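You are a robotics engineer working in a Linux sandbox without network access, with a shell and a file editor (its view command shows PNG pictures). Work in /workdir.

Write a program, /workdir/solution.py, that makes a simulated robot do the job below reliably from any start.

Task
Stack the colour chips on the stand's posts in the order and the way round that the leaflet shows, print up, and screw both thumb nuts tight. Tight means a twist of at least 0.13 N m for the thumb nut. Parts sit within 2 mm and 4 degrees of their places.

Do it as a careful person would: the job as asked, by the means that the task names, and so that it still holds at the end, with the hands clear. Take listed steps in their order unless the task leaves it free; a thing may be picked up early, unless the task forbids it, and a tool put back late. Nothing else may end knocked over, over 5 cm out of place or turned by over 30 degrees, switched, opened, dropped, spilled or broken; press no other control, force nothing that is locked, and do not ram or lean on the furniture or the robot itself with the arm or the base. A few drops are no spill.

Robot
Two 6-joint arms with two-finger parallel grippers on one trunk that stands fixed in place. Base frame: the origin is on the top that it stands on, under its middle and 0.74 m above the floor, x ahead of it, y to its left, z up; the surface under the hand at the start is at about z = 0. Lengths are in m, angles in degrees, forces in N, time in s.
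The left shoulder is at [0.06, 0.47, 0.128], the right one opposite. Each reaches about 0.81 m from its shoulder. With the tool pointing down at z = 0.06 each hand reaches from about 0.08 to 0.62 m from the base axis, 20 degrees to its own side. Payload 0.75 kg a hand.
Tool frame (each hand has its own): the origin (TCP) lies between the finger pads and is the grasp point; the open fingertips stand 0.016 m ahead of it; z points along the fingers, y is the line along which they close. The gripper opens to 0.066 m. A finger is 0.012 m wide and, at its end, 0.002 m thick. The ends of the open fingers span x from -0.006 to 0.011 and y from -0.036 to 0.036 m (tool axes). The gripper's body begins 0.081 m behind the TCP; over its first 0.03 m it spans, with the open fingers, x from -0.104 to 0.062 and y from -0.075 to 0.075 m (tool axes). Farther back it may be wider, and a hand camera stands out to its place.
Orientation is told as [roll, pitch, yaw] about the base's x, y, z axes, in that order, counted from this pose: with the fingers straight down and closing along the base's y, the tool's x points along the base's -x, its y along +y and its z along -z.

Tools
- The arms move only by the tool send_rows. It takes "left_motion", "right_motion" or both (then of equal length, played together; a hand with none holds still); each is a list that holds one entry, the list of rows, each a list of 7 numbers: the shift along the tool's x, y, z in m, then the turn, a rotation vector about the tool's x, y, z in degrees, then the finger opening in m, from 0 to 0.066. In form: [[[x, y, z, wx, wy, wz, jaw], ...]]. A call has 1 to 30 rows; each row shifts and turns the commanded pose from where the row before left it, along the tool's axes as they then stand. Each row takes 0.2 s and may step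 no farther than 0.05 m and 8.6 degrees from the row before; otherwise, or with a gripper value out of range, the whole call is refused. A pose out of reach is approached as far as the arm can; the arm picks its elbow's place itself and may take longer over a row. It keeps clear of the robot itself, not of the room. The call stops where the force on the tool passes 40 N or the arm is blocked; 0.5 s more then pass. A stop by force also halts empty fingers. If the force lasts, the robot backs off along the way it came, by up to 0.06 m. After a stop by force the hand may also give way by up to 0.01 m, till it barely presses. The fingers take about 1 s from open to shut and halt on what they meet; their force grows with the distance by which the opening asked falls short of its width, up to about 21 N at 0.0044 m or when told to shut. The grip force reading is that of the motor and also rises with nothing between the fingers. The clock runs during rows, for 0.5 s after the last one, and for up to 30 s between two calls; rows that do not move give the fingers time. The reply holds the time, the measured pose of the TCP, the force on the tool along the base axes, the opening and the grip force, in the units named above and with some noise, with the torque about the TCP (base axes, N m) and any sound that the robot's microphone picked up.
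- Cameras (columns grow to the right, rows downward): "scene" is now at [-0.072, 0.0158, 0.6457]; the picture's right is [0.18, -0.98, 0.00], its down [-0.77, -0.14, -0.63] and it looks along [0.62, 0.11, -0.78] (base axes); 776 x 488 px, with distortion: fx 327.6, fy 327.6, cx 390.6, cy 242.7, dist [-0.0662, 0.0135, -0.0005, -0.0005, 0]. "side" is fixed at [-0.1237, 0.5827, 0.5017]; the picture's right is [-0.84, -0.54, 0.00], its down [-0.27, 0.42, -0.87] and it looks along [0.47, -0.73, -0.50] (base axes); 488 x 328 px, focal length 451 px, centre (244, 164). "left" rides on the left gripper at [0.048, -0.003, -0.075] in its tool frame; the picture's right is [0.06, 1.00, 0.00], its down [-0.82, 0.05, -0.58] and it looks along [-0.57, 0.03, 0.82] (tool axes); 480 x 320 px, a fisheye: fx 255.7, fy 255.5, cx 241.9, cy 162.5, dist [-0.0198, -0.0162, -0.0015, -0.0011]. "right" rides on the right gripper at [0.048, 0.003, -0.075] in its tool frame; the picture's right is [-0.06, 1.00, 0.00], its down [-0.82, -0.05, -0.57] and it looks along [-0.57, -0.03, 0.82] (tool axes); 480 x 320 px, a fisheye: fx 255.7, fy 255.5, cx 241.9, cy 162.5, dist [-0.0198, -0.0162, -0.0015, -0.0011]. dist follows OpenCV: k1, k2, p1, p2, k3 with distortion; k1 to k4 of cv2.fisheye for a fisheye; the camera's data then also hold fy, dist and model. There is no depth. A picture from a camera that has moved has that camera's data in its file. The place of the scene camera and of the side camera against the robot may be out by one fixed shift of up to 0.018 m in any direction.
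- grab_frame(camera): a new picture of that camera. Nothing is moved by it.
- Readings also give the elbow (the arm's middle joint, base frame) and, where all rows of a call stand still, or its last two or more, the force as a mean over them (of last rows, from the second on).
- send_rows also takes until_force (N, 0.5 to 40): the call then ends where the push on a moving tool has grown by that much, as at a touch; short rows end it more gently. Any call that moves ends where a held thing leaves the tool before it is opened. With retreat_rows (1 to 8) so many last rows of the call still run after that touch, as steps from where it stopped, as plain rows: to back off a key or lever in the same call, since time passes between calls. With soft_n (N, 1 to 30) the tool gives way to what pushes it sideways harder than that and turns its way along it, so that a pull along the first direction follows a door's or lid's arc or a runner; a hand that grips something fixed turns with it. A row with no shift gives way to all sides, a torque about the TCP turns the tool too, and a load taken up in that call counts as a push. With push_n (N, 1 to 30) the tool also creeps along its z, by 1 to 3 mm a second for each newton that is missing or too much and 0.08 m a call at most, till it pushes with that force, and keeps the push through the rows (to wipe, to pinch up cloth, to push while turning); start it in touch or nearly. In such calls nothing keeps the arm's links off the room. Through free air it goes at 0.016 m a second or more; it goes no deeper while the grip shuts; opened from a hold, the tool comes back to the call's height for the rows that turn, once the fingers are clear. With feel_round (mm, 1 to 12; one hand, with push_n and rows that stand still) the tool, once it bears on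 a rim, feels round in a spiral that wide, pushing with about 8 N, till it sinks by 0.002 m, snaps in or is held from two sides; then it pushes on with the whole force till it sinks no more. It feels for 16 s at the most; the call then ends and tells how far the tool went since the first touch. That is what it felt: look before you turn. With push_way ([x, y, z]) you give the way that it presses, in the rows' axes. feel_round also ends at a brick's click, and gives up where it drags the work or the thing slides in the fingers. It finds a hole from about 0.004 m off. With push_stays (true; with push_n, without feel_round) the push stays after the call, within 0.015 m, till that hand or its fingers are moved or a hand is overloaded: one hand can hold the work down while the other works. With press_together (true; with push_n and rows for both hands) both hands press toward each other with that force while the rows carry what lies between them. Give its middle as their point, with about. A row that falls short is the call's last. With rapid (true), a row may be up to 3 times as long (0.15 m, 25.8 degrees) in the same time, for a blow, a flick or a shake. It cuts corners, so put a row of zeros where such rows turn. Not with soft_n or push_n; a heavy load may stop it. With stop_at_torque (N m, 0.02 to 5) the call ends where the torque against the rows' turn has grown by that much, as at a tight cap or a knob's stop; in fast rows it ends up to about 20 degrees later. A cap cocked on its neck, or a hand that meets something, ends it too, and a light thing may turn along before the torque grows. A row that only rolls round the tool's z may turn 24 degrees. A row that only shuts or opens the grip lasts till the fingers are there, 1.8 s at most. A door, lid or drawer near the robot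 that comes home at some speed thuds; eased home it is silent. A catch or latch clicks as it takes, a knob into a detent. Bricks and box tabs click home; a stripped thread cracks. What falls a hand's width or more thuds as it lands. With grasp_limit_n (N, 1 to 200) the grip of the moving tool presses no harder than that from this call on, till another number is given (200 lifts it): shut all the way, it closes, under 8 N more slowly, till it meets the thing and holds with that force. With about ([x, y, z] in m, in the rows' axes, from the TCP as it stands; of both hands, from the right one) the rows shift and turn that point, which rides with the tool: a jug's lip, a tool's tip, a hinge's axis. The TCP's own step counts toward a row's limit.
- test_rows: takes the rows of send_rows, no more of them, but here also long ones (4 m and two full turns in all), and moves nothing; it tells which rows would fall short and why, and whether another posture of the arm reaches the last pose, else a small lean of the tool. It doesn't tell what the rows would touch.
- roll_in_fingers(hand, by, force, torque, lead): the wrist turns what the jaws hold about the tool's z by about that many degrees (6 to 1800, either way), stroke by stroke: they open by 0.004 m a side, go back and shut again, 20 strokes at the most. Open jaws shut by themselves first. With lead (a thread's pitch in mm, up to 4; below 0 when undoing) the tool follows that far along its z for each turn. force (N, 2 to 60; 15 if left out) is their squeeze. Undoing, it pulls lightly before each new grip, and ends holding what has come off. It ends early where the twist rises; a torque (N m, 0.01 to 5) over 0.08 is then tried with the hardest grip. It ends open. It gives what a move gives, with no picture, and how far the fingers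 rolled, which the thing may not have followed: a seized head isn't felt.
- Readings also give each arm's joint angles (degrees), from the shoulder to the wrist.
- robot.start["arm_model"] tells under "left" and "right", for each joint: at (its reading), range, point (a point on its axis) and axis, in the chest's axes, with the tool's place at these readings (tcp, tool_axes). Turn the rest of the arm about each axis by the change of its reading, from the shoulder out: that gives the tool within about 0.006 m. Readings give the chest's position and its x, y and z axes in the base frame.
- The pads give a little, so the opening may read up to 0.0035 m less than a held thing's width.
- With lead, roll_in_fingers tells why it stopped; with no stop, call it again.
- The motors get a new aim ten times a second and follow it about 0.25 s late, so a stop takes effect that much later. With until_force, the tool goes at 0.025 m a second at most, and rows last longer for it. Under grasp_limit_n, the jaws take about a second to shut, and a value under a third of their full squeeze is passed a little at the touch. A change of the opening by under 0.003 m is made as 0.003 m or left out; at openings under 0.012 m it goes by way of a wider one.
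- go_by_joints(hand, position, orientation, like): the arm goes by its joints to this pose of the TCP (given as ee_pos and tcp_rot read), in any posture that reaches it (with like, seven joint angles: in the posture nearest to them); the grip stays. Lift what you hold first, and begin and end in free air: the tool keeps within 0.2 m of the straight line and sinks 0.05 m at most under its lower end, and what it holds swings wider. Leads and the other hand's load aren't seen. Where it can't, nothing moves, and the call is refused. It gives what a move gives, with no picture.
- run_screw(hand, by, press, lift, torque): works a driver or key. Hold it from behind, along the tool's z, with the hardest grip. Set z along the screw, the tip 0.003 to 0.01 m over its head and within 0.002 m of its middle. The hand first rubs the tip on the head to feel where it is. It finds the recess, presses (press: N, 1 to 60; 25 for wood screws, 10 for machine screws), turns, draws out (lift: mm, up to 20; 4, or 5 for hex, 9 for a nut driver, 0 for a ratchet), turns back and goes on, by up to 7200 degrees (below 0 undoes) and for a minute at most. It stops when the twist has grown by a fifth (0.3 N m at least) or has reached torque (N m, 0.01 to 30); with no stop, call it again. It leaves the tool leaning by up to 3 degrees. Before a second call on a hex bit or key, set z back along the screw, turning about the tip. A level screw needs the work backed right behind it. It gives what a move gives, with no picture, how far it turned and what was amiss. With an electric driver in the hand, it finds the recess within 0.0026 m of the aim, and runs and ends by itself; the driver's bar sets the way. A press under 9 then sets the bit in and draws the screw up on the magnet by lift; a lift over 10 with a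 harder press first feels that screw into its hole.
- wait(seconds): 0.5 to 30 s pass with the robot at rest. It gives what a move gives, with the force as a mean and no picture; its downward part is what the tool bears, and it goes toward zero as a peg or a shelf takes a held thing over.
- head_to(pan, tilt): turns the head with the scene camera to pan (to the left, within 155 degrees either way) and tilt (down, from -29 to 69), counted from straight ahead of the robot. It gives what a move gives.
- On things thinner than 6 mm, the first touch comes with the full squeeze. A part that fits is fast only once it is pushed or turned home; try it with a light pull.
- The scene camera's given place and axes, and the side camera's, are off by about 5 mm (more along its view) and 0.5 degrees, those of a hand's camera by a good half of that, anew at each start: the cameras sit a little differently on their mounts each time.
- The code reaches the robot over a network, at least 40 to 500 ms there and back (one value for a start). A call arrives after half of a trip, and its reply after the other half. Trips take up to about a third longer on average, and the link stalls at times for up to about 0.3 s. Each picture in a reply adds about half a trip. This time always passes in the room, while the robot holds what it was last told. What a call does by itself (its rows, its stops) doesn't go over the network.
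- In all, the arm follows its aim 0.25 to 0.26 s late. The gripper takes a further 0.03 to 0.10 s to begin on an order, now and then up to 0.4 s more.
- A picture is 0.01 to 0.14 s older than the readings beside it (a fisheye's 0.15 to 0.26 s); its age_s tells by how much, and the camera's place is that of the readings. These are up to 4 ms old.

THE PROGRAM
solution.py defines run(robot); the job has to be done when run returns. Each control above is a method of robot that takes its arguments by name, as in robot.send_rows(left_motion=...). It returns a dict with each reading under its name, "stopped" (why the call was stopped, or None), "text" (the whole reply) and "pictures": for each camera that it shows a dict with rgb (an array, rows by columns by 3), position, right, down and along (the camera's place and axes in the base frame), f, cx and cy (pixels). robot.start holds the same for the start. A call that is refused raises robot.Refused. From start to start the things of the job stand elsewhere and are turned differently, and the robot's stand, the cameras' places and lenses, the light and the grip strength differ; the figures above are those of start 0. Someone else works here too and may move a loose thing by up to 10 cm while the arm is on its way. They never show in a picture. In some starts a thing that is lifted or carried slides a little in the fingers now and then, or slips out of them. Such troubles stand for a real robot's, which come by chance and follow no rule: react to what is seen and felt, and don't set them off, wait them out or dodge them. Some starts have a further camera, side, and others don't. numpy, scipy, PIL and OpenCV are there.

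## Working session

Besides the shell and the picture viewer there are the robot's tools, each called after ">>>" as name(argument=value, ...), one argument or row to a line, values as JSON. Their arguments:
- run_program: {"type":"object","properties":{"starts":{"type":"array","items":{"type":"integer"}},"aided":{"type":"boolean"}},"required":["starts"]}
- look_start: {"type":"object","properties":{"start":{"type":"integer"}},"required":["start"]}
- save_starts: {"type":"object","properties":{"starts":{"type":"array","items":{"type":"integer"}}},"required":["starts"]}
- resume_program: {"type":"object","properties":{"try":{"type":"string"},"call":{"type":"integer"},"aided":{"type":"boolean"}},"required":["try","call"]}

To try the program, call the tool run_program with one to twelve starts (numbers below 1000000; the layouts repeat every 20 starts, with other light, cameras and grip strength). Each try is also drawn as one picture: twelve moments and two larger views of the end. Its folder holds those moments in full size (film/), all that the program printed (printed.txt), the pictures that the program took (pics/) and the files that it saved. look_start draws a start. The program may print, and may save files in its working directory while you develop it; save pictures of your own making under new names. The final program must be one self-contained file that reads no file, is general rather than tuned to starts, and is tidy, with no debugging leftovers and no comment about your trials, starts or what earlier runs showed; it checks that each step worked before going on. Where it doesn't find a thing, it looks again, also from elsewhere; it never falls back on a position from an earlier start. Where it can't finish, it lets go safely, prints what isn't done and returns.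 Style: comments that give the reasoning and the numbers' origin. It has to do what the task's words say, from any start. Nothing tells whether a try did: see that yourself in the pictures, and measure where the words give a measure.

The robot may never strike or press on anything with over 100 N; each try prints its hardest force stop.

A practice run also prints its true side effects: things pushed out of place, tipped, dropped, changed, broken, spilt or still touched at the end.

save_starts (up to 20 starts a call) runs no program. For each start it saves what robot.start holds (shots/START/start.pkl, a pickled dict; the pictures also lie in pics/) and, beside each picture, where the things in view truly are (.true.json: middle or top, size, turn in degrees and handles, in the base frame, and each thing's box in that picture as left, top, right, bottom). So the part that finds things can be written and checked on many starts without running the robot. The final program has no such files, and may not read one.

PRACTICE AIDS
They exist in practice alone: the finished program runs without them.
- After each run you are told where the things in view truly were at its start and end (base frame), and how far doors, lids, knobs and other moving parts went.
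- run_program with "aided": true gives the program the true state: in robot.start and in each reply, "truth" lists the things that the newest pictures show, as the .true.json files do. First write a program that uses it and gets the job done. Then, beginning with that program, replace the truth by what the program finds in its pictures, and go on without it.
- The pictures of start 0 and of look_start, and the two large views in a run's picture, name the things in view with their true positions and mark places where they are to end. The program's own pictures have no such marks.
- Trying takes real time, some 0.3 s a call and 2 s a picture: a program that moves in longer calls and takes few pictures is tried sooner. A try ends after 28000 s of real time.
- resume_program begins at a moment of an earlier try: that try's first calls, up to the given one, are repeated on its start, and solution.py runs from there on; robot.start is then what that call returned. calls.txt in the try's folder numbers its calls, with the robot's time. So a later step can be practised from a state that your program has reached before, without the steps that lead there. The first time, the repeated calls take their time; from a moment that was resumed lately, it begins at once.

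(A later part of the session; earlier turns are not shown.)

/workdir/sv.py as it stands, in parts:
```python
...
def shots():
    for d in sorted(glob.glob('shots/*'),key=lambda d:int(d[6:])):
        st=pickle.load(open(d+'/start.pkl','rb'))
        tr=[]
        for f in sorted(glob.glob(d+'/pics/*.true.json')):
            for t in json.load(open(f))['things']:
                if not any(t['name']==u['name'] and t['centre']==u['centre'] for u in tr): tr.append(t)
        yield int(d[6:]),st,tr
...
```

```bash
cd /workdir && cat src/2_view.py
```

```text
# ---------------------------------------------------------------- pictures

class View:
    """A picture, its lens, and the camera's pose T in the frame that the caller works in."""

    def __init__(self, picture):
        self.rgb = np.asarray(picture["rgb"]).astype(np.float32)
        axes = np.column_stack([picture["right"], picture["down"], picture["along"]])
        self.told = pose(picture["position"], Rotation.from_matrix(axes).as_rotvec())
        self.T = self.told
        self.focal = np.array([picture["f"], picture.get("fy", picture["f"])])
        self.centre = np.array([picture["cx"], picture["cy"]])
        self.k = np.array(picture.get("dist", np.zeros(5)))
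        self.fisheye = picture.get("model") == "fisheye"
        self.white = None         # the colour of a white thing, once the board has been found
        self.hidden = np.ones(self.rgb.shape[:2], np.uint8)
        self.hidden[4:-4, 4:-4] = 0
        if self.fisheye:          # the image circle ends about one focal length from the centre
            rows, columns = np.indices(self.hidden.shape)
            self.hidden[np.hypot(columns - self.centre[0], rows - self.centre[1]) > self.focal[0]] = 1

    def lens(self, Q):
        """Pixels of points that are given in the camera's axes."""
        k = self.k
        if self.fisheye:
            r = np.hypot(Q[..., 0], Q[..., 1]) + 1e-12
            t = np.minimum(np.arctan2(r, Q[..., 2]), 1.45)
            bent = t * np.polyval([k[3], k[2], k[1], k[0], 1], t * t)
            return Q[..., :2] * (bent / r)[..., None] * self.focal + self.centre
        depth = np.maximum(Q[..., 2], 0.05)
        x, y = Q[..., 0] / depth, Q[..., 1] / depth
        r2 = x * x + y * y
        gain = np.polyval([k[4], k[1], k[0], 1], r2)
        bent = [x * gain + 2 * k[2] * x * y + k[3] * (r2 + 2 * x * x),
                y * gain + k[2] * (r2 + 2 * y * y) + 2 * k[3] * x * y]
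        return np.stack(bent, -1) * self.focal + self.centre

    def project(self, X):
        return self.lens((X - self.T[:3, 3]) @ self.T[:3, :3])

    def across(self, X, tangent):
        """Pixels of edge points and the unit vectors across the edge there."""
        uv = self.project(X)
        along = self.project(X + 1e-4 * tangent) - uv
        along /= np.linalg.norm(along, axis=1, keepdims=True) + 1e-12
        return uv, np.c_[-along[:, 1], along[:, 0]]

    def sample(self, uv, image=None):
        uv = np.clip(uv, -10, 10000).astype(np.float32)
        return cv2.remap(self.rgb if image is None else image, uv[..., 0], uv[..., 1],
                         cv2.INTER_CUBIC, borderMode=cv2.BORDER_REPLICATE)

    def index(self, uv):
        rows, columns = self.hidden.shape
        return (np.clip(uv[..., 1] + 0.5, 0, rows - 1).astype(int),
                np.clip(uv[..., 0] + 0.5, 0, columns - 1).astype(int))

    def shows(self, uv):
        return self.hidden[self.index(uv)] == 0

    def hide(self, outline, margin=5):
        """Mark what lies inside a polygon in space as not to be looked at."""
        share = np.linspace(0, 1, 8)[:, None]
        X = np.vstack([a + share * (b - a) for a, b in zip(outline, np.roll(outline, -1, 0))])
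        uv = np.clip(self.project(X), -5000, 5000).round().astype(np.int32)
        cv2.fillPoly(self.hidden, [uv], 1)
        cv2.polylines(self.hidden, [uv], True, 1, 2 * margin)

    def nearest_edge(self, uv, normal, reach, image=None):
        """Offset along each normal (px) of the strongest near edge, and its strength."""
        steps = np.arange(-reach - 1, reach + 1.01, 0.25)
        strip = np.atleast_3d(self.sample(uv[:, None] + steps[:, None] * normal[:, None], image))
        slope = np.linalg.norm(strip[:, 4:] - strip[:, :-4], axis=2)
        before, here, after, steps = slope[:, :-4], slope[:, 2:-2], slope[:, 4:], steps[4:-4]
        peak = (here >= slope[:, 1:-3]) & (here >= slope[:, 3:-1]) & (here > np.maximum(before, after))
        best = np.argmax(here * peak * np.exp(-0.6 * (steps / reach) ** 2), axis=1)
        a, b, c, found = (x[np.arange(len(uv)), best] for x in (before, here, after, peak))
        return steps[best] + np.clip(0.25 * (a - c) / (a - 2 * b + c - 1e-6), -0.3, 0.3), b * found


def rim_points(thing, eye):
    """A thing's rim points as they show from the point eye, and their tangents."""
    rim = thing.shape.rim
    facing = np.sum((carry(inv(thing.T), eye)[:2] - rim[:, :2]) * rim[:, 2:4], axis=1) > 0
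    points = np.c_[rim[:, :2], np.where(facing, rim[:, 4], rim[:, 5])]
    tangents = np.c_[-rim[:, 3], rim[:, 2], np.zeros(len(rim))]
    return carry(thing.T, points), tangents @ thing.T[:3, :3].T


def unblocked(X, eye, things, owner=None):
    """Which of the points X no thing's box hides from eye, with 1.5 mm to spare."""
    clear = np.ones(len(X), bool)
    spare = np.array([1.5, 1.5, 0]) * MM
    for number, thing in enumerate(things):
        back = inv(thing.T)
        start = carry(back, X)
        way = carry(back, eye) - start + 1e-12
        for low, high in thing.shape.boxes:
            a, b = (low - spare - start) / way, (high + spare - start) / way
            enter, leave = np.minimum(a, b).max(axis=1), np.maximum(a, b).min(axis=1)
            hit = (leave > enter) & (leave > 0.002)
            if owner is not None:                    # a rim lies on its own box
                hit &= (owner != number) | (enter > 0)
            clear &= ~hit
    return clear


def visible_rims(view, things, blockers=()):
    eye = view.T[:3, 3]
    rims = [rim_points(thing, eye) for thing in things]
    X, tangent = (np.vstack(part) for part in zip(*rims))
    owner = np.repeat(np.arange(len(things)), [len(rim[0]) for rim in rims])
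    uv, normal = view.across(X, tangent)
    keep = np.flatnonzero(view.shows(uv))
    keep = keep[unblocked(X[keep], eye, list(things) + list(blockers), owner[keep])]
    return X[keep], uv[keep], normal[keep], owner[keep]


def pose_slopes(view, X, normal, origin):
    """How far (px) each edge point moves across its edge when nudged about origin."""
    uv = view.project(X)
    G = np.column_stack([np.sum((view.project(X + step) - uv) * normal, axis=1)
                         for step in 1e-6 * np.eye(3)]) / 1e-6
    return np.c_[G, np.cross(X - origin, G)]


EDGE_STRENGTH = 9.0     # grey levels a pixel: above the cameras' grain
EDGE_NOISE = 0.5        # px; single edges are better, but neighbours share their errors


def fit(view, things, view_doubt=None, reaches=(6, 4, 2.5, 1.5, 1.5), blockers=(), image=None):
    """Move the camera and the things, as far as their doubts allow, till their rims lie on
    the picture's edges. Returns the covariances that remain, the camera's first."""
    bodies = [view] + list(things)
    doubts = [view_doubt] + [thing.doubt for thing in things]
    free = [i for i, doubt in enumerate(doubts) if doubt is not None]
    before = [body.T for body in bodies]
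    prior = np.zeros((6 * len(free),) * 2)
    for j, i in enumerate(free):
        prior[6 * j:6 * j + 6, 6 * j:6 * j + 6] = inv(doubts[i])
    information = prior
    for thing in things:
        thing.seen, thing.match = 0, 0.0
    for reach in reaches:
        X, uv, normal, owner = visible_rims(view, things, blockers)
        if len(X) < 10:
            break
        offset, strength = view.nearest_edge(uv, normal, reach, image)
        J = np.zeros((len(X), len(prior)))
        for j, i in enumerate(free):
            mine = owner == i - 1 if i else slice(None)
            slopes = pose_slopes(view, X[mine], normal[mine], bodies[i].T[:3, 3])
            J[mine, 6 * j:6 * j + 6] = slopes if i else -slopes
        trust = (strength > EDGE_STRENGTH) * np.minimum(strength / (4 * EDGE_STRENGTH), 1)
        back = np.concatenate([gap(bodies[i].T, before[i]) for i in free])
        step = np.zeros(len(prior))
        for width in reach / np.array([1.5, 2.5, 4, 4, 4]):      # Cauchy weights, ever stricter
            weight = trust / (1 + ((offset - J @ step) / width) ** 2) / EDGE_NOISE ** 2
            information = (J.T * weight) @ J + prior
            step = np.linalg.solve(information, (J.T * weight) @ offset + prior @ back)
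        for j, i in enumerate(free):
            bodies[i].T = nudged(bodies[i].T, step[6 * j:6 * j + 6])
        on_edge = (strength > EDGE_STRENGTH) & (np.abs(offset - J @ step) < 0.7)
        for number, thing in enumerate(things):
            thing.seen = int(np.sum(owner == number))
            thing.match = np.sum(on_edge[owner == number]) / max(thing.seen, 1)
    left = inv(information)
    for j, i in enumerate(free):
        doubts[i] = left[6 * j:6 * j + 6, 6 * j:6 * j + 6]
    return doubts


def overall_match(things):
    return sum(t.match * t.seen for t in things) / max(sum(t.seen for t in things), 1)


def swing_onto(view, things, span, blockers=()):
    """First guesses for a fit: the camera turned, within span, so that most rims meet edges."""
    X, _, normal, _ = visible_rims(view, things, blockers)
    stride = len(X) // 300 + 1
    X, normal = X[::stride], normal[::stride]
    soft = cv2.GaussianBlur(view.rgb, (0, 0), 2.5)
    gx, gy = cv2.Sobel(soft, -1, 1, 0) / 8, cv2.Sobel(soft, -1, 0, 1) / 8
    angles = np.arange(-span, span + 1e-6, DEG)
    turns = np.stack(np.meshgrid(angles, angles, angles[::2]), -1).reshape(-1, 3)
    axes = view.T[:3, :3] @ Rotation.from_rotvec(turns).as_matrix()
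    at = view.index(view.lens((X - view.T[:3, 3]) @ axes))
    slope = np.linalg.norm(gx[at] * normal[:, :1] + gy[at] * normal[:, 1:], axis=2)
    score = (np.minimum(slope, 10) * (view.hidden[at] == 0)).sum(axis=1)
    guesses = []
    for _ in range(3):
        best = turns[np.argmax(score)]
        guesses.append(view.T @ pose(turn=best))
        score[np.linalg.norm(turns - best, axis=1) < 2.5 * DEG] = 0
    return guesses
```

```bash
cd /workdir && cat src/3_find.py
```

```text
# ---------------------------------------------------------------- finding things anywhere

class Plan:
    """A picture resampled onto the x-y plane of the pose T, where shapes have their true size."""

    def __init__(self, view, T, half, pixel=2 * MM):
        self.T, self.pixel = T, pixel
        x, y = np.meshgrid(*(np.arange(-h, h, pixel) for h in half))
        self.xy = np.dstack([x, y])
        self.points = carry(T, np.dstack([x, y, 0 * x]))
        uv = view.project(self.points)
        self.rgb, self.shown = np.maximum(view.sample(uv), 0), view.shows(uv)

    def stencil(self, polygon, yaw, radius):
        """A polygon (mm) drawn about the middle of a square image."""
        n = int(radius * MM / self.pixel) + 1
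        corners = np.array(polygon) @ flat(0, 0, 0, yaw)[:2, :2].T * MM / self.pixel + n
        image = np.zeros((2 * n + 1,) * 2, np.uint8)
        cv2.fillPoly(image, [(corners * 16).round().astype(np.int32)], 1, shift=4)
        return image

    def search(self, likeness, outline, yaws, band=8):
        """The best poses of an outline (mm) with likeness 1 in a band inside it and 0 in a band outside,
        one for each yaw, as (score, pose), the best first. What is hidden counts for nothing."""
        image = np.where(self.shown, likeness - 0.5, 0).astype(np.float32)
        radius = np.linalg.norm(outline, axis=1).max() + band
        brush = cv2.getStructuringElement(cv2.MORPH_ELLIPSE, (2 * int(band * MM / self.pixel) + 1,) * 2)
        found = []
        for yaw in yaws:
            whole = self.stencil(outline, yaw, radius)
            inside, around = whole - cv2.erode(whole, brush), cv2.dilate(whole, brush) - whole
            score = cv2.filter2D(image, -1, inside / inside.sum() - around / around.sum(),
                                 borderType=cv2.BORDER_CONSTANT)
            best = np.unravel_index(np.argmax(score), score.shape)
            found.append((score[best], self.T @ flat(*self.xy[best], 0, yaw)))
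        return sorted(found, key=lambda item: -item[0])


def rectangle(x, y):
    return [(-x, -y), (x, -y), (x, y), (-x, y)]


# Colours as shares of white, the medians over all cameras. The board serves as a grey card.
CHIP_COLOURS = {
    "black": (0.17, 0.16, 0.16), "blue": (0.20, 0.33, 0.84), "brown": (0.55, 0.28, 0.17),
    "green": (0.33, 0.70, 0.23), "orange": (1.07, 0.60, 0.15), "pink": (1.06, 0.70, 0.88),
    "purple": (0.57, 0.28, 0.79), "red": (0.80, 0.18, 0.17), "teal": (0.18, 0.69, 0.73),
    "white": (1.09, 1.08, 1.12), "yellow": (1.05, 0.92, 0.15)}
BOARD_GREY, STAND_GREY, RAIL_WOOD = (0.47, 0.47, 0.50), (0.31, 0.31, 0.31), (0.88, 0.73, 0.56)
SCENE_DOUBT = spread(12, 12, 12, 0.7, 0.7, 0.7)      # its mount's play and its fixed shift together


def white_of(view):
    plan = Plan(view, flat(0, 0, BOARD_TOP), BOARD_HALF, 5 * MM)
    return np.median(plan.rgb[plan.shown], axis=0) / BOARD_GREY


def colour_gaps(rgb, colours):
    """Distances to the colours, allowing for light that is a quarter dimmer or a fifth brighter."""
    gaps = []
    for colour in np.array(list(colours)):
        light = np.clip(rgb @ colour / (colour @ colour), 0.75, 1.2)
        gaps.append(np.linalg.norm(rgb - light[..., None] * colour, axis=-1))
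    return np.array(gaps)


def has_colour(rgb, name):
    colours = [*CHIP_COLOURS.values(), BOARD_GREY, STAND_GREY, RAIL_WOOD]
    return colour_gaps(rgb, colours).argmin(axis=0) == list(CHIP_COLOURS).index(name)


def colour_share(view, chip):
    """How much of the chip's face, where the chip is thought to be, shows its colour."""
    face = Plan(view, chip.T @ flat(-12 * MM, 0, 0), (31 * MM, 18 * MM))
    return np.sum(has_colour(face.rgb / view.white, chip.name) & face.shown) / max(face.shown.sum(), 1)


def is_there(view, chip):
    """Whether the last fit saw the chip. Gloss may rob half of its face of the colour."""
    return chip.seen > 40 and chip.match > 0.55 and colour_share(view, chip) > 0.3


def find_board(view):
    """The board's pose in the base frame, from the scene camera: a dark plate on a light table."""
    plan = Plan(view, flat(0.35, 0, BOARD_TOP), (0.4, 0.75), 4 * MM)
    grey = plan.rgb.min(axis=2)
    dark = np.clip(2 - 2 * grey / np.percentile(grey[plan.shown], 90), 0, 1)      # half as light
    score, T = plan.search(dark, rectangle(*BOARD_HALF / MM), np.arange(-40, 41, 2) * DEG, 16)[0]
    board = Thing("board", BOARD, at_height(T, 0), spread(10, 10, 0, 0, 0, 2))
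    fit(view, [board], SCENE_DOUBT, (5, 4, 3, 2, 1.5, 1.5))
    if score < 0.2 or board.match < 0.45:
        return None
    view.T = inv(board.T) @ view.T
    view.white = white_of(view)
    return board.T


def find_stand(view, shape):
    """The stand is darker than the board, and its white lettering marks the wide end."""
    plan = Plan(view, flat(0, 0, 0.016), BOARD_HALF)
    dark = np.clip(2 - 2 * (plan.rgb / view.white / BOARD_GREY).max(axis=2), 0, 1)
    score, T = plan.search(dark, rectangle(66, 45), np.arange(0, 180, 4) * DEG)[0]

    def lettering(T):
        strips = [Plan(view, at_height(T, 0.02) @ flat(-0.054, y, 0), (0.007, 0.008), MM) for y in (-0.027, 0.027)]
        return min(strip.rgb.std() for strip in strips)

    T = max(T, T @ flat(0, 0, 0, np.pi), key=lettering)
    stand = Thing("stand", shape, at_height(T, 0), spread(4, 4, 0, 0, 0, 4))
    fit(view, [stand], None, (4, 2.5, 1.5, 1.5))
    return stand if score > 0.1 and stand.match > 0.4 else None


def find_chip(view, name, middle, half, heights):
    """The chip of that colour within half of middle, at any yaw and near one of the heights."""
    found = []
    for z in heights:
        plan = Plan(view, flat(*middle, z), half)
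        found += plan.search(has_colour(plan.rgb / view.white, name), CHIP_OUTLINE, np.arange(0, 360, 6) * DEG)[:3]
    # The scene camera is too far off to tell height and tilt.
    doubt = spread(4, 4, 6, 10, 10, 4) if view.fisheye else spread(4, 4, 0, 0, 0, 4)
    chips = [Thing(name, CHIP, T, doubt) for score, T in found if score > 0.4]
    for chip in chips:
        fit(view, [chip], None, (8, 6, 4, 2.5, 1.5, 1.5) if view.fisheye else (2.5, 1.5, 1.5))
    return max(chips, key=lambda chip: chip.match * chip.seen, default=None)


def fit_held_chip(view, chip):
    """Where the chip sits in the fingers (all in tool axes). Tells whether it matched."""
    image = view.rgb
    if np.ptp(CHIP_COLOURS[chip.name]) > 0.2:        # gloss on the bevel is white, so mute white
        image = 2 * view.rgb - 1.6 * view.rgb.mean(axis=2, keepdims=True)
    before, tries = chip.T, []
    chip.doubt = spread(2, 0.7, 1.5, 2, 3, 1.5)
    for slid in (False, True):
        chip.T = slid_chip(view, chip.name, before) if slid else before
        fit(view, [chip], None, (5, 4, 2.5, 1.5, 1.5), image=image)
        tries.append((chip.match, chip.T))
    chip.match, T = max(tries, key=lambda item: item[0])
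    chip.T = T if chip.match > 0.5 else before
    return chip.match > 0.5


def slid_chip(view, name, T):
    """A chip can slide along the pads and swing between them. Of such poses near T, this is the
    one with most of the chip's colour 1.5 mm inside its rim and least of it 1.5 mm outside."""
    face = cv2.GaussianBlur(has_colour(view.rgb / view.white, name) - 0.5, (0, 0), 2) * (view.hidden == 0)
    rim = np.c_[CHIP.rim[:, :2], CHIP.rim[:, 4]]
    out = np.c_[CHIP.rim[:, 2:4], np.zeros(len(rim))] * 1.5 * MM
    slides = np.array([(x, 0, z) for x in range(-20, 21) for z in range(-8, 9)]) * MM
    found = []
    for swing in np.arange(-40, 41, 2) * DEG:
        swung = nudged(T, np.r_[0, 0, 0, 0, swing, 0])
        inside, outside = (face[view.index(view.project(carry(swung, X) + slides[:, None]))].sum(axis=1)
                           for X in (rim - out, rim + out))
        best = np.argmax(inside - outside)
        found.append((inside[best] - outside[best], pose(slides[best]) @ swung))
    return max(found, key=lambda item: item[0])[1]


def brass_patches(view, plan):
    """Outlines (in the plan's x and y) of the brass-coloured patches that have a nut's size."""
    red, green, blue = cv2.split(plan.rgb / view.white)
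    # Brass in shade has 0.4 more red and green than blue; its edge lies at half of that.
    brass = ((red + green) / 2 - blue > 0.19) & (green > 0.6 * red) & (green < 1.05 * red)
    mask = brass.astype(np.uint8)
    for operation, width in ((cv2.MORPH_CLOSE, 3 * MM), (cv2.MORPH_OPEN, 9 * MM)):   # knurls; rails
        brush = cv2.getStructuringElement(cv2.MORPH_ELLIPSE, (int(width / plan.pixel) | 1,) * 2)
        mask = cv2.morphologyEx(mask, operation, brush)
    patches = []
    for contour in cv2.findContours(mask, cv2.RETR_EXTERNAL, cv2.CHAIN_APPROX_NONE)[0]:
        short, long = np.sort(cv2.minAreaRect(contour)[1]) * plan.pixel / NUT_WIDTH
        if short > 0.35 and 0.75 < long < 1.8:
            patches.append(plan.xy[contour[:, 0, 1], contour[:, 0, 0]])
    return patches


def find_nuts(view, middle, half):
    plan = Plan(view, flat(*middle, 0.012), half, MM)
    return [plan.T @ flat(*patch.mean(axis=0), 0) for patch in brass_patches(view, plan)]


COMPASS = np.array([(np.cos(a), np.sin(a)) for a in np.arange(0, 360, 15) * DEG]).T


def nut_silhouette(view, T):
    """The eye and how far the nut near T reaches each way, as seen against the plane of T."""
    plan = Plan(view, T, (0.04, 0.04), 0.3 * MM)
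    patches = [p for p in brass_patches(view, plan) if np.linalg.norm(p.mean(axis=0)) < 0.016]
    return (T, view.T[:3, 3], (patches[0] @ COMPASS).max(axis=0)) if patches else None


def fit_nut(silhouettes, guess, doubt, ground=None):
    """The nut's pose that explains the silhouettes (to 0.4 mm) and rests on the height ground,
    and its misfit: about 1 when all is well."""
    def misfits(d):
        hull = carry(nudged(guess, d * np.sqrt(doubt.diagonal())), NUT_HULL)
        out = [] if ground is None else [[(hull[:, 2].min() - ground) / (0.2 * MM)]]
        for T, eye, reach in silhouettes:
            X, eye = carry(inv(T), hull), carry(inv(T), eye)
            cast = eye[:2] + (X - eye)[:, :2] * eye[2] / (eye[2] - X[:, 2:])
            out.append(((cast @ COMPASS).max(axis=0) - reach) / (0.4 * MM))
        return np.concatenate(out + [d])

    best = least_squares(misfits, np.zeros(6), loss="soft_l1", max_nfev=30, ftol=1e-3)
    return 2 * best.cost / len(best.fun), nudged(guess, best.x * np.sqrt(doubt.diagonal()))


# The leaflet: an A3 sheet that leans back behind the board, with 5 x 3 panels under a title.
# Places in mm from a panel's upper left corner; each step's chip hovers over the stand.
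PANEL_PITCH = np.array([80.5, 88.7])
PANEL_STAND = [(3, 67), (35, 84), (76, 59), (56, 50), (56, 30), (16, 38), (20, 56)]
PANEL_CHIPS = [(36, 39.5 - 0.55 * step) for step in range(11)]      # higher as the stack grows
PANEL_PAPER = (27, 16)


def read_leaflet(view):
    """The chips' colours in the order of panels 2 to 12, or None."""
    pixel = 2.5
    corners = np.array([(column, row) for row in range(3) for column in range(5)]) * PANEL_PITCH + (0, 28)
    ink = np.zeros((int(295 / pixel), int(403 / pixel)), np.float32)
    title, top_view = [(5, 6), (287, 6), (287, 24), (5, 24)], np.add(rectangle(23, 34), (40, 48))
    drawings = [corner + PANEL_STAND for corner in (*corners[:13], corners[13] - (0, 10))]
    for polygon in drawings + [corners[14] + top_view, title]:
        cv2.fillPoly(ink, [np.int32(np.multiply(polygon, 16 / pixel))], 1, shift=4)
    upright = pose(turn=Rotation.from_euler("xz", (-118, -90), degrees=True).as_rotvec())
    found = []
    for x in np.arange(0.16, 0.37, 0.015):
        for yaw in np.arange(-12, 13, 2) * DEG:
            plan = Plan(view, flat(x, 0, 0.133, yaw) @ upright, (0.45, 0.18), pixel * MM)
            score = -cv2.matchTemplate(plan.rgb.min(axis=2), ink, cv2.TM_CCOEFF_NORMED)
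            best = np.unravel_index(np.argmax(score), score.shape)
            found.append((score[best], plan.T @ flat(*plan.xy[best], 0)))
    score, sheet = max(found, key=lambda item: item[0])

    def colour_at(place):
        patch = Plan(view, sheet @ flat(*place * MM, 0), (7 * MM, 4 * MM), MM)
        return np.median(patch.rgb, axis=(0, 1))

    printed = np.array([colour_at(corner + chip) / colour_at(corner + PANEL_PAPER)
                        for corner, chip in zip(corners[1:], PANEL_CHIPS)])
    gaps = colour_gaps(printed * 1.1, CHIP_COLOURS.values()).T      # paper is as light as the white chip
    steps, colours = linear_sum_assignment(gaps)
    if score < 0.5 or gaps[steps, colours].max() > 0.3:
        return None
    return [list(CHIP_COLOURS)[i] for i in colours]
```

```bash
cd /workdir && cat src/4_arm.py
```

```text
# ---------------------------------------------------------------- arms

class Trouble(Exception):
    """A step did not work; the caller looks again or gives up."""


class Chain:
    """An arm's kinematics as its motors know them (robot.start["arm_model"])."""

    def __init__(self, start, hand):
        model = start["arm_model"][hand]
        self.used = [i for i, axis in enumerate(model["axis"]) if np.any(axis)]
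        chest = np.array([0, 0, start["chest position"][2]])
        self.home = np.radians(model["at"])[self.used]
        self.limits = np.radians(model["range"])[self.used]
        self.points = np.array(model["point"])[self.used] + chest
        self.axes = np.array(model["axis"])[self.used]
        self.axes /= np.linalg.norm(self.axes, axis=1, keepdims=True)
        turn = Rotation.from_matrix(np.transpose(model["tool_axes"])).as_rotvec()
        self.tool = pose(model["tcp"] + chest, turn)

    def forward(self, q):
        """The tool's pose and its Jacobian."""
        T, axes, points = np.eye(4), [], []
        for axis, point, angle in zip(self.axes, self.points, q - self.home):
            axes.append(T[:3, :3] @ axis)
            points.append(carry(T, point))
            joint = pose(point, axis * angle)
            joint[:3, 3] -= joint[:3, :3] @ point
            T = T @ joint
        T = T @ self.tool
        return T, np.c_[np.cross(axes, T[:3, 3] - points), axes].T

    def solve(self, goal, q, forward=None):
        """Joint angles for a pose, or None. The elbow is kept 10 degrees from stretched and
        every joint 3 degrees from its stop, which leaves room for corrections."""
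        low, high = self.limits[:, 0] + 3 * DEG, self.limits[:, 1] - 3 * DEG
        low[2] = 10 * DEG
        for _ in range(40):
            T, J = (forward or self.forward)(q)
            miss = gap(T, goal)
            if np.abs(miss).max() < 1e-5:
                return q
            step = np.linalg.solve(J.T @ J + 1e-6 * np.eye(6), J.T @ miss)
            q = np.clip(q + step / max(1, np.abs(step).max() / 0.5), low, high)
        return None


class Arm:
    """Moves one hand to poses in the board's frame.

    The readings are off by some millimetres and degrees. A Kalman filter learns that error
    from the hand's pictures; its state is a shift and turn of the base (0:6), the joints'
    offsets (6:12), a shift and turn of the tool (12:18) and the sag of shoulder and elbow."""

    def __init__(self, robot, hand):
        self.robot, self.hand = robot, hand
        self.chain = Chain(robot.start, hand)
        self.base = np.eye(4)                    # the robot's base in the board's frame
        self.error = np.zeros(20)
        self.doubt = np.diag(np.r_[[6 * MM] * 3, [0.7 * DEG] * 3, np.array([1, 1, 1, 2, 2, 3]) * DEG,
                                   [5 * MM] * 3, [2 * DEG] * 3, [1.5 * DEG] * 2] ** 2)
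        self.aim = self.chain.home               # the joints' commanded angles
        self.sag = np.array([0, -0.25, -0.2, 0, 0, 0]) * DEG      # command less angle, at rest
        self.jaw = WIDE_OPEN
        self.held = None                         # a Thing whose pose is in tool axes
        self.read(robot.start)
        self.told_mounts = [inv(self.reading) @ View(robot.start["pictures"][hand]).told]
        self.mount = self.told_mounts[0]         # the camera's true pose in tool axes
        self.last_look = self.q

    def read(self, reply):
        """Joint angles from all the readings: the place is told to 0.1 mm, angles to 0.1 degree."""
        turn = Rotation.from_euler("xyz", reply[self.hand + "_tcp_rot"], degrees=True)
        self.reading = pose(reply[self.hand + "_ee_pos"], turn.as_rotvec()) @ FINGERS_DOWN
        self.q = self.joints_at(self.reading, np.radians(reply[self.hand + "_joint angles"])[self.chain.used])
        self.opening = reply[self.hand + "_opening"]
        self.reply = reply

    def joints_at(self, reading, near):
        for _ in range(2):
            T, J = self.chain.forward(near)
            near = near + np.linalg.solve(J.T @ J + 1e-6 * np.eye(6), J.T @ gap(T, reading))
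        return near

    def model(self, q):
        """The tool's true pose for motor angles q, its Jacobian, and its slopes in the state."""
        e = self.error
        lever = self.chain.forward(q)[1][2, 1:3]
        T, J = self.chain.forward(q + e[6:12] + np.r_[0, lever * e[18:], 0, 0, 0])
        base = nudged(self.base, e[:6])
        T = base @ T @ pose(e[12:15], e[15:18])
        J = np.kron(np.eye(2), base[:3, :3]) @ J
        by_base = np.eye(6)
        by_base[:3, 3:] = np.cross(T[:3, 3] - base[:3, 3], np.eye(3))
        return T, J, np.c_[by_base, J, np.kron(np.eye(2), T[:3, :3]), J[:, 1:3] * lever]

    @property
    def tool(self):
        return self.model(self.q)[0]

    def solve(self, goal, near=None):
        return self.chain.solve(goal, self.q if near is None else near, lambda q: self.model(q)[:2])

    # -- looking

    def picture(self):
        """A picture in tool axes with the fingers masked."""
        view = View(self.robot.grab_frame(camera=self.hand)["pictures"][self.hand])
        # The picture's own pose is fresher than the last reading, as the joints creep.
        self.told_mounts.append(inv(self.reading) @ view.told)
        first = self.told_mounts[0]
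        told_mount = nudged(first, np.median([gap(first, m) for m in self.told_mounts[-40:]], axis=0))
        self.q = self.joints_at(view.told @ inv(told_mount), self.q)
        view.T = self.mount
        for side in (1, -1):
            view.hide((FINGER_OUTLINE + (0, self.opening / 2, 0)) * (1, side, 1))
        return view

    def find_mount(self):
        """Where the camera truly sits, from the outline of the open fingers."""
        view = self.picture()
        dark = 40 * np.log(np.minimum(view.rgb.max(axis=2), 80) + 10)   # mutes the background
        X, tangent = [], []
        for side in (1, -1):
            for (a, b), n in zip((FINGER_EDGES + (0, self.opening / 2, 0)) * (1, side, 1), (24, 8, 24)):
                X.extend(a + np.linspace(0.05, 0.93, n)[:, None] * (b - a))
                tangent.extend([b - a] * n)
        X, tangent = np.array(X), np.array(tangent)
        results = []
        for dz in (0, 6 * MM, -6 * MM):
            view.T = self.mount @ pose((0, 0, dz))
            for reach in (16, 12, 8, 6, 4, 3, 2, 2):
                uv, normal = view.across(X, tangent)
                offset, strength = view.nearest_edge(uv, normal, reach, dark)
                J = -pose_slopes(view, X, normal, view.T[:3, 3])[:, :3]
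                weight = (strength > 4) / (1 + (3 * offset / reach) ** 2)
                step = np.linalg.solve((J.T * weight) @ J + 1e5 * np.eye(3), (J.T * weight) @ offset)
                view.T = pose(step) @ view.T
            results.append((np.mean((strength > 4) & (np.abs(offset) < 0.8)), view.T))
        match, mount = max(results, key=lambda result: result[0])
        if match > 0.5:
            self.mount = mount
        return match > 0.5

    def locate(self, view, things):
        """Fit a picture from this hand to the things and learn the arm's error from it.
        The view is left in the board's frame. Tells whether the picture matched."""
        # What the model leaves out grows with the way from the last picture.
        way = min(np.abs(self.q - self.last_look).max() / (15 * DEG), 1)
        self.doubt[12:18, 12:18] += spread(*[0.15 + 0.5 * way] * 3, *[0.03 + 0.12 * way] * 3)
        self.last_look = self.q
        tool, _, H = self.model(self.q)
        expected = tool @ self.mount
        H[:3] += np.cross(H[3:].T, expected[:3, 3] - tool[:3, 3]).T
        S = H @ self.doubt @ H.T
        poses = [thing.T for thing in things]

        def attempt(guess, doubt, reaches):
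            view.T = guess
            for thing, T in zip(things, poses):
                thing.T = T
            left = fit(view, things, doubt, reaches, self.blockers(guess))
            return overall_match(things), view.T, left

        match, _, left = attempt(expected, S, (6, 4, 2.5, 1.5, 1.5))
        if match < 0.5 or np.trace(S[3:, 3:]) > (2 * DEG) ** 2:
            view.T, loose = expected, S + spread(5, 5, 5, 3, 3, 3)
            guesses = [expected] + swing_onto(view, things, 9 * DEG, self.blockers(expected))
            best = max((attempt(g, loose, (12, 9, 6, 4, 2.5)) for g in guesses), key=lambda a: a[0])
            match, _, left = attempt(best[1], loose, (4, 2.5, 1.5, 1.5))
            if match < 0.4:
                view.T = expected
                for thing, T in zip(things, poses):
                    thing.T = T
                return False
        gain = self.doubt @ H.T @ inv(S)
        for _ in range(3):                       # the first correction is too big to be linear
            self.error += gain @ gap(self.tool @ self.mount, view.T)
        self.doubt -= gain @ (S - left[0]) @ gain.T
        for thing, T, doubt in zip(things, poses, left[1:]):
            if thing.match < 0.4:
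                thing.T = T
            elif doubt is not None:
                thing.doubt = doubt + spread(0.05, 0.05, 0, 0, 0, 0.04)
        return True

    def blockers(self, camera):
        if self.held is None:
            return []
        return [Thing(self.held.name, self.held.shape, camera @ inv(self.mount) @ self.held.T)]

    # -- moving

    def play(self, path, jaw=None, **options):
        """Send one row for each set of joint angles in path."""
        self.jaw = self.jaw if jaw is None else jaw
        for first in range(0, len(path), 30):
            rows, T = [], self.chain.forward(self.aim)[0]
            for q in path[first:first + 30]:
                goal = self.chain.forward(q)[0]
                step = gap(np.eye(4), inv(T) @ goal)
                rows.append(np.r_[step[:3], step[3:] / DEG, self.jaw].tolist())
                T = goal
            self.read(self.robot.send_rows(**{self.hand + "_motion": [rows]}, **options))
            self.aim = q
            if self.reply["stopped"] or "out of reach" in self.reply["text"]:
                self.aim = self.q                # the robot goes on from where it stands
                raise Trouble("the %s hand stopped: %s" % (self.hand, self.reply["stopped"] or "out of reach"))

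    def path_through(self, goals, step):
        path, q = [], self.aim
        for goal in goals:
            T = self.model(q)[0]
            way = gap(T, goal)
            n = int(max(np.linalg.norm(way[:3]) / step, np.linalg.norm(way[3:]) / (7 * DEG))) + 1
            for i in range(1, n + 1):
                q = self.solve(nudged(T, way * i / n), q)
                if q is None:
                    raise Trouble("out of the %s hand's reach" % self.hand)
                path.append(q)
        return path

    def go(self, *goals, step=0.03, jaw=None, **options):
        """Straight lines through the goals; friction leaves the tool up to 10 mm short."""
        path = self.path_through(goals, step)
        self.play(path + path[-1:], jaw, **options)

    def poise(self, goal, height, via=(), jaw=None):
        """Come to rest that high over goal, so that the shoulder alone can take the tool there.
        A fading wiggle that starts wider than the friction leaves each joint on its aim."""
        q = self.solve(goal)
        if q is None:
            raise Trouble("out of the %s hand's reach" % self.hand)
        q = q + SHOULDER * height / self.model(q)[1][2, 1]
        path = self.path_through([*via, self.model(q + self.sag)[0]], 0.03)
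        rest = path[-1]
        path += [rest + FRICTION * 1.6 * (-1) ** i * (1 - i / 18) for i in range(19)]
        self.play(path, jaw)
        self.sag += 0.3 * (self.aim - self.q - self.sag) * (0, 1, 1, 0.5, 0, 0)

    def lower(self, z, within=1.5 * MM, press=0.7 * DEG):
        """Lower the tool to height z by the shoulder, while friction holds the other joints."""
        for attempt in range(5):
            tool, J, _ = self.model(self.q)
            lead = self.aim[1] - self.q[1] - self.sag[1]
            if tool[2, 3] < z + within or lead > FRICTION[1] + press - 0.15 * DEG:
                break
            way = (z - tool[2, 3]) / J[2, 1]
            way = min(way, FRICTION[1] + press - lead) if attempt else way + 0.7 * FRICTION[1] - lead
            n = int(abs(way) / (0.4 * DEG)) + 1
            self.play([self.aim + SHOULDER * way * min(i / n, 1) for i in range(1, n + 2)])
        return self.tool[2, 3] < z + within

    def roll(self, angle, jaw, rate=23 * DEG, **options):
        """Set the fingers, then turn the last joint alone."""
        n = int(abs(angle) / rate) + 1
        rows = [[0, 0, 0, 0, 0, turn / DEG, jaw] for turn in [0] + [angle / n] * n + [0]]
        self.read(self.robot.send_rows(**{self.hand + "_motion": [rows]}, **options))
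        self.aim = self.q if self.reply["stopped"] else self.aim + WRIST * angle
        self.jaw = jaw

    def grip(self, jaw, **options):
        self.play([self.aim] * 2, jaw, **options)


# How far each joint's command can lead it before it breaks loose (from single-joint ramps).
FRICTION = np.array([0.22, 1.05, 0.7, 0.45, 0.55, 0.42]) * DEG
SHOULDER, WRIST = np.eye(6)[[1, 5]]
```

```bash
cd /workdir && cat dev/log.py && cat dev/exp3.py && cat rp.py sv.py mont.py
```

```text
import pickle, time, traceback
class Logged:
    def __init__(s, robot):
        s._r = robot; s.start = robot.start; s.Refused = robot.Refused; s.calls = []
    def __getattr__(s, name):
        def call(**kw):
            try: r = getattr(s._r, name)(**kw)
            except s.Refused as e:
                s.calls.append((name, kw, 'REFUSED ' + str(e))); raise
            s.calls.append((name, kw, r)); return r
        return call
    def save(s, extra=None):
        def slim(r):
            if not isinstance(r, dict): return r
            r = dict(r); r['pictures'] = {c: dict(p, rgb=cv2.imencode('.png', p['rgb'])[1]) for c, p in r.get('pictures', {}).items()}
            return r
        pickle.dump(dict(start=slim(s.start), calls=[(n, k, slim(r)) for n, k, r in s.calls], extra=extra), open('log.pkl', 'wb'))
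_run = run
def run(robot):
    np.set_printoptions(precision=2, suppress=True, linewidth=200)
    r = Logged(robot); t = time.process_time()
    try: _run(r)
    except Exception: traceback.print_exc(file=__import__('sys').stdout)
    r.save(); print('cpu %.0f' % (time.process_time() - t)); print('\n' * 3000)


def fmt(T): return np.r_[T[:3,3]/MM, Rotation.from_matrix(T[:3,:3]).as_rotvec(degrees=True)]
def run(robot):
    L, R = Arm(robot, 'left'), Arm(robot, 'right')
    L.go(flat(.25, .38, .25) @ FINGERS_DOWN); R.go(flat(.25, -.42, .25) @ FINGERS_DOWN)
    robot.head_to(pan=-8, tilt=42); robot.grab_frame(camera='scene')
    robot.head_to(pan=-15, tilt=58); truth = robot.grab_frame(camera='scene')['truth']
    tr = {t['name']: t for t in truth + robot.start['truth']}
    base = inv(flat(*tr['kit board']['centre'][:2], 0))
    board = Thing('board', BOARD, np.eye(4))
    stand = Thing('stand', STAND, base @ flat(*tr['chip stand']['centre'][:2], 0), spread(1,1,0,0,0,1))
    chips = {n[:-5]: Thing(n, CHIP, base @ flat(*t['centre'][:2], 0.019), spread(1,1,0,0,0,1)) for n, t in tr.items() if n.endswith(' chip')}
    for a in (L, R):
        a.base = base; print(a.find_mount(), gap(a.told_mounts[0], a.mount)[:3] / MM)
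    def look():
        v = R.picture(); T0 = R.tool
        th = [board, stand] + list(chips.values())
        ok = R.locate(v, th)
        print('   look', len(robot.calls), ok, '%.2f' % overall_match(th), 'st %.2f' % stand.match, gap(T0, R.tool) / np.r_[[MM]*3,[DEG]*3], 'tool', fmt(R.tool @ FINGERS_DOWN), 'stand', fmt(stand.T)[[0,1,5]])
        print('      ', [(t['name'], (carry(base, t['centre']) / MM).round().tolist(), t['yaw'], t['tilt']) for t in robot.calls[-1][2]['truth'] if 'nut' in t['name'] or 'stand' in t['name']])
    R.go(flat(-.07, -.05, .18) @ FINGERS_DOWN); look()
    R.go(flat(-.05, 0, .12) @ FINGERS_DOWN); look()
    for yaw in (60, -60):
        R.go(flat(-.04, 0, .12, yaw * DEG) @ FINGERS_DOWN); look()
    nut = min((t for t in truth if t['name'] == 'thumb nut' and t['tilt'] < 5), key=lambda t: -t['centre'][0])
    N = base @ flat(*nut['centre'])
    G = N @ FINGERS_DOWN @ pose((0, 0, -11.5*MM))
    R.go(at_height(G, .12), jaw=.045); look()
    R.poise(G, .025); look()
    print(R.lower(G[2,3])); look()
    R.grip(0); print(R.opening, R.reply['right_finger_force']); 
    R.held = Thing('nut', NUT, inv(R.tool) @ N); R.held.T[1,3] = 0
    look()
    R.go(at_height(R.tool, .13), step=.015); 
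    v = R.picture(); R.held.doubt = spread(2,.5,2,0,0,0); print('held0', fmt(FINGERS_DOWN @ R.held.T)); fit(v, [R.held]); print('held', fmt(FINGERS_DOWN @ R.held.T), R.held.match)
    goal = stand.T @ flat(*POSTS[0]) @ FINGERS_DOWN @ pose(-R.held.T[:3,3] - (0,0,.007))
    R.poise(goal, .012, via=[at_height(goal, .13)]); look()
    print('nut', (carry(inv(stand.T) @ R.tool, R.held.T[:3,3] + (0,0,.007)) - POSTS[0]) / MM)
    print(R.lower(goal[2,3] - .005)); look()
    print('nut', (carry(inv(stand.T) @ R.tool, R.held.T[:3,3] + (0,0,.007)) - POSTS[0]) / MM, R.reply['right_ft_force'])
    R.held = None
    stand.doubt = spread(1,1,0,0,0,1)
    def tell(tag): print(tag, '%.0f' % (total / DEG), 't %.1f' % R.reply['time_s'], 'lead', (R.aim - R.q) / DEG, 'M', R.reply['right_moment'], 'F', R.reply['right_ft_force'], 'op', R.opening, 'tool', fmt(inv(stand.T @ flat(*POSTS[0])) @ R.tool)[:3], R.reply['stopped'], R.reply.get('sound'), R.reply.get('sounds'))
    total = 0; first = True
    while total < 5.6 * 360 * DEG - .01:
        a = min(160 * DEG - R.aim[5], 5.6 * 360 * DEG - total)
        R.roll(a, 0); total += a; tell('fwd')
        R.roll(-150 * DEG - R.aim[5], .038); tell('back')
        if first: R.lower(.068 + TIP_Z); first = False; tell('low')
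        stand.doubt = spread(1,1,0,0,0,1); look()
    while R.aim[5] < 160 * DEG:
        lead = (R.aim - R.q)[5] / DEG
        a = (15 if lead < 1.2 else 4) * DEG
        R.roll(a, 0, 5 * DEG); total += a; tell('slow')
        if lead > 1.2: stand.doubt = spread(1,1,0,0,0,3); look()
        if abs(yaw_of(stand.T)) > 12 * DEG or lead > 12: break
    R.grip(.045)
    R.go(at_height(R.tool, .13), jaw=.05, step=.01); look()
    R.go(flat(-.08, 0, .11) @ FINGERS_DOWN); look()
"""Offline replay of a logged try."""
import pickle,cv2,numpy as np,sys,glob
def fat(r):
    if isinstance(r,dict):
        r=dict(r);r['pictures']={c:dict(p,rgb=cv2.imdecode(p['rgb'],1)) for c,p in r['pictures'].items()}
    return r
class End(BaseException): pass
def folder(n): return sorted(glob.glob('/workdir/runs/%03d_*'%int(n)))[0]
class Replay:
    class Refused(Exception): pass
    def __init__(s,n,until=None):
        s.D=pickle.load(open(folder(n)+'/log.pkl','rb'));s.start=fat(s.D['start']);s.calls=[];s.until=until or len(s.D['calls'])
    def __getattr__(s,name):
        def call(**kw):
            if len(s.calls)>=s.until: raise End
            n,k,r=s.D['calls'][len(s.calls)];s.calls.append(0)
            if n!=name: print('DIVERGED at',len(s.calls),n,name);raise End
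            if isinstance(r,str): raise s.Refused(r)
            return fat(r)
        return call
def overlay(M,view,things,blockers=(),scale=2):
    im=cv2.resize((255*(view.rgb[...,::-1]/255)**.7).astype(np.uint8),None,fx=scale,fy=scale,interpolation=cv2.INTER_CUBIC)
    draw(M,im,view,things,blockers,scale);return im
def draw(M,im,view,things,blockers=(),scale=2):
    X,uv,n,o=M['visible_rims'](view,things,blockers)
    if not len(X): return
    d,g=view.nearest_edge(uv,n,1.5)
    for u,ok in zip(uv,(abs(d)<.7)&(g>9)): cv2.circle(im,tuple(((u+.5)*scale).astype(int)),1,(0,255,0) if ok else (0,0,255),-1)
def load(n=None):
    src=open(folder(n)+'/solution.py').read() if n else ''.join(open(f).read() for f in sorted(glob.glob('/workdir/src/[0-9]*.py')))
    M={};exec(compile(src,'sol','exec'),M);return M
np.set_printoptions(precision=2,suppress=True,linewidth=200)
from rp import *
from mont import mont
import json,os
M=load();globals().update(M)
def shots():
    for d in sorted(glob.glob('shots/*'),key=lambda d:int(d[6:])):
        st=pickle.load(open(d+'/start.pkl','rb'))
        tr=[]
        for f in sorted(glob.glob(d+'/pics/*.true.json')):
            for t in json.load(open(f))['things']:
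                if not any(t['name']==u['name'] and t['centre']==u['centre'] for u in tr): tr.append(t)
        yield int(d[6:]),st,tr
def u8(x): return (255*(np.clip(x,0,255)/255)**.7).astype(np.uint8)[...,::-1].copy()
def views():
    for n,vs,ch,nu in pickle.load(open('views.pkl','rb')):
        o={}
        for k,d in vs.items():
            w=View.__new__(View);w.__dict__=d;w.rgb=w.rgb.astype(np.float32);o[k]=w
        yield n,o,ch,nu
        for w in o.values(): w.rgb=None
import cv2,numpy as np,sys,glob
def mont(ims,out,cols=3,scale=1,labels=None):
    ims=[cv2.resize(i,None,fx=scale,fy=scale,interpolation=cv2.INTER_CUBIC if scale>=1 else cv2.INTER_AREA) for i in ims]
    H=max(i.shape[0] for i in ims);W=max(i.shape[1] for i in ims)
    rows=-(-len(ims)//cols); M=np.zeros((rows*H,cols*W,3),np.uint8)
    for k,i in enumerate(ims):
        if labels: cv2.putText(i,str(labels[k]),(3,14),0,0.45,(0,255,255),1)
        M[k//cols*H:k//cols*H+i.shape[0],k%cols*W:k%cols*W+i.shape[1]]=i
    cv2.imwrite(out,M)
if __name__=='__main__':
    out,cols,scale=sys.argv[1],int(sys.argv[2]),float(sys.argv[3])
    mont([cv2.imread(f) for f in sys.argv[4:]],out,cols,scale,[f.split('/')[-1][:-4] for f in sys.argv[4:]])
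```

```bash
cd /workdir && cat dev/exp1.py
```

```text
def fmt(T): return np.r_[T[:3,3]/MM, Rotation.from_matrix(T[:3,:3]).as_rotvec(degrees=True)]
def setup(robot):
    tr = {t['name']: t for t in robot.start['truth']}
    base = inv(flat(*tr['kit board']['centre'][:2], 0))
    board = Thing('board', BOARD, np.eye(4))
    stand = Thing('stand', STAND, base @ flat(*tr['chip stand']['centre'][:2], 0), spread(1,1,0,0,0,1))
    chips = {n[:-5]: Thing(n, CHIP, base @ flat(*t['centre'][:2], 0.019), spread(1,1,0,0,0,1)) for n, t in tr.items() if n.endswith(' chip')}
    L, R = Arm(robot, 'left'), Arm(robot, 'right')
    L.go(flat(.2, .33, .25) @ FINGERS_DOWN); R.go(flat(.2, -.3, .25) @ FINGERS_DOWN)
    for a in (L, R):
        a.base = base; print(a.find_mount(), gap(a.told_mounts[0], a.mount)[:3] / MM)
    return board, stand, chips, L, R
def run(robot):
    board, stand, chips, L, R = setup(robot)
    def look():
        v = R.picture(); T0 = R.tool
        if R.held:
            R.held.doubt = spread(3,1,3,4,6,2); d = fit(v, [R.held], None, (10,6,4,2.5,1.5,1.5))
            print('   held', fmt(FINGERS_DOWN @ R.held.T), '%.2f' % R.held.match, R.held.seen)
        th = [board, stand] + list(chips.values())
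        ok = R.locate(v, th)
        print('   look', len(robot.calls), ok, '%.2f' % overall_match(th), 'st %.2f' % stand.match, gap(T0, R.tool) / np.r_[[MM]*3,[DEG]*3], 'tool', fmt(R.tool @ FINGERS_DOWN), 'stand', fmt(stand.T)[[0,1,5]])
    R.go(flat(-.07, -.05, .18) @ FINGERS_DOWN); look()
    R.go(flat(-.05, 0, .12) @ FINGERS_DOWN); look()
    c = chips['brown']
    G = FINGERS_DOWN @ pose((-PAD_X, 0, -7.5*MM))
    R.go(raised(c.T @ G, .09), raised(c.T @ G, .035), jaw=.058, settle=True); look()
    R.go(raised(c.T @ G, .002), step=.01, settle=True); look()
    R.grip(0); print(R.opening, R.reply['right_finger_force'])
    R.held = chips.pop('brown'); c.T = inv(R.tool) @ c.T
    look()
    R.go(at_height(R.tool, .11), step=.015); look()
    rng = np.random.default_rng(1)
    for k in range(30):
        goal = stand.T @ flat(SEAT_X, 0, POST_TOP + CHIP_THICK + .008)
        off = rng.normal(size=2) * .0004 * (k > 5)
        R.go(pose((*off, 0)) @ goal @ inv(c.T), settle=True); look()
        rel = inv(stand.T) @ R.tool @ c.T
        # shoulder alone
        q = R.aim.copy(); J = R.model(R.q)[1]
        dq = (POST_TOP + CHIP_THICK - rel[2,3]) / J[2,1]
        qq = R.q.copy(); qq[1] += dq
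        rel = inv(stand.T) @ R.model(qq)[0] @ c.T
        print(k, 'MISS at touch', ((carry(rel, HOLES - (0,0,.003)) - POSTS) / MM).ravel())
        q1 = q.copy(); q1[1] = R.q[1] + dq + 0.7 * DEG - .007 / J[2,1]
        R.play([q + (q1 - q) * i / 8 for i in range(1, 9)] + [q1]); look()
        rel = inv(stand.T) @ R.tool @ c.T
        print(k, 'AFTER        ', ((carry(rel, HOLES - (0,0,.003)) - POSTS) / MM).ravel(), R.reply['right_ft_force'], R.opening)
        q2 = q.copy(); q2[1] -= 1.2 * DEG
        R.play([q1 + (q2 - q1) * i / 5 for i in range(1, 6)])
```

View /workdir/start0/pics/000_scene.png

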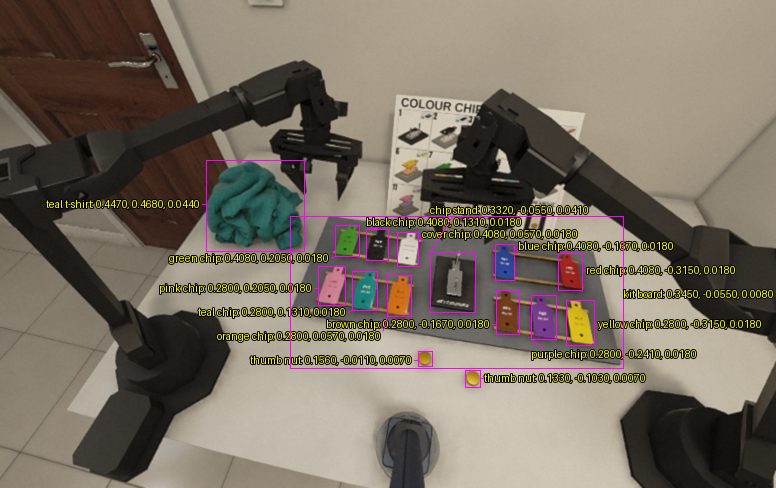

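```bash
cd /workdir && cat > t12.py <<'E'
from sv import *
for n,st,tr in shots():
    if n>19: break
    b=[t for t in tr if t['name']=='kit board'][0]['centre']
    print(n,b[:2],[(np.round(t['centre'],3).tolist(),t['tilt']) for t in tr if 'nut' in t['name']],sorted({t['yaw'] for t in tr if t['name'].endswith('chip')}),[(t['name'],t['centre'],t['size']) for t in tr if not any(k in t['name'] for k in('chip','nut','board'))])
print(st['arm_model']['right'])
print([k for k in st])
E
python3 t12.py; cat t6.py
```

```text
from sv import *
import time
src=''.join(open(f).read() for f in sorted(glob.glob('src/[0-9]*.py'))).replace("    if score < 0.5 or gaps","    print('%.2f'%score,gaps[steps,colours],np.sort(gaps,axis=1)[:,1].min().round(2),sheet[:3,3])\n    if score < 0.5 or gaps")
M={};exec(src,M);globals().update(M)
for s in (0,4,6,9,12,17):
    D=pickle.load(open(f'runs/008_start{s}/log.pkl','rb'))
    for c in [c for c in D['calls'] if c[0]=='grab_frame'][:2]:
        v=View(fat(c[2])['pictures']['scene']);B=find_board(v);t=time.time();o=read_leaflet(v);t=time.time()-t
        print(s,''.join(x[:2] for x in o) if o else None,'%.1f'%t,[(B@N)[:2,3]/MM for N in find_nuts(v,(-.08,0),(.28,.45))])Traceback (most recent call last):
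  File "/workdir/t12.py", line 5, in <module>
    print(n,b[:2],[(np.round(t['centre'],3).tolist(),t['tilt']) for t in tr if 'nut' in t['name']],sorted({t['yaw'] for t in tr if t['name'].endswith('chip')}),[(t['name'],t['centre'],t['size']) for t in tr if not any(k in t['name'] for k in('chip','nut','board'))])
                                                                                                                                                                                        ~^^^^^^^^
KeyError: 'size'
```

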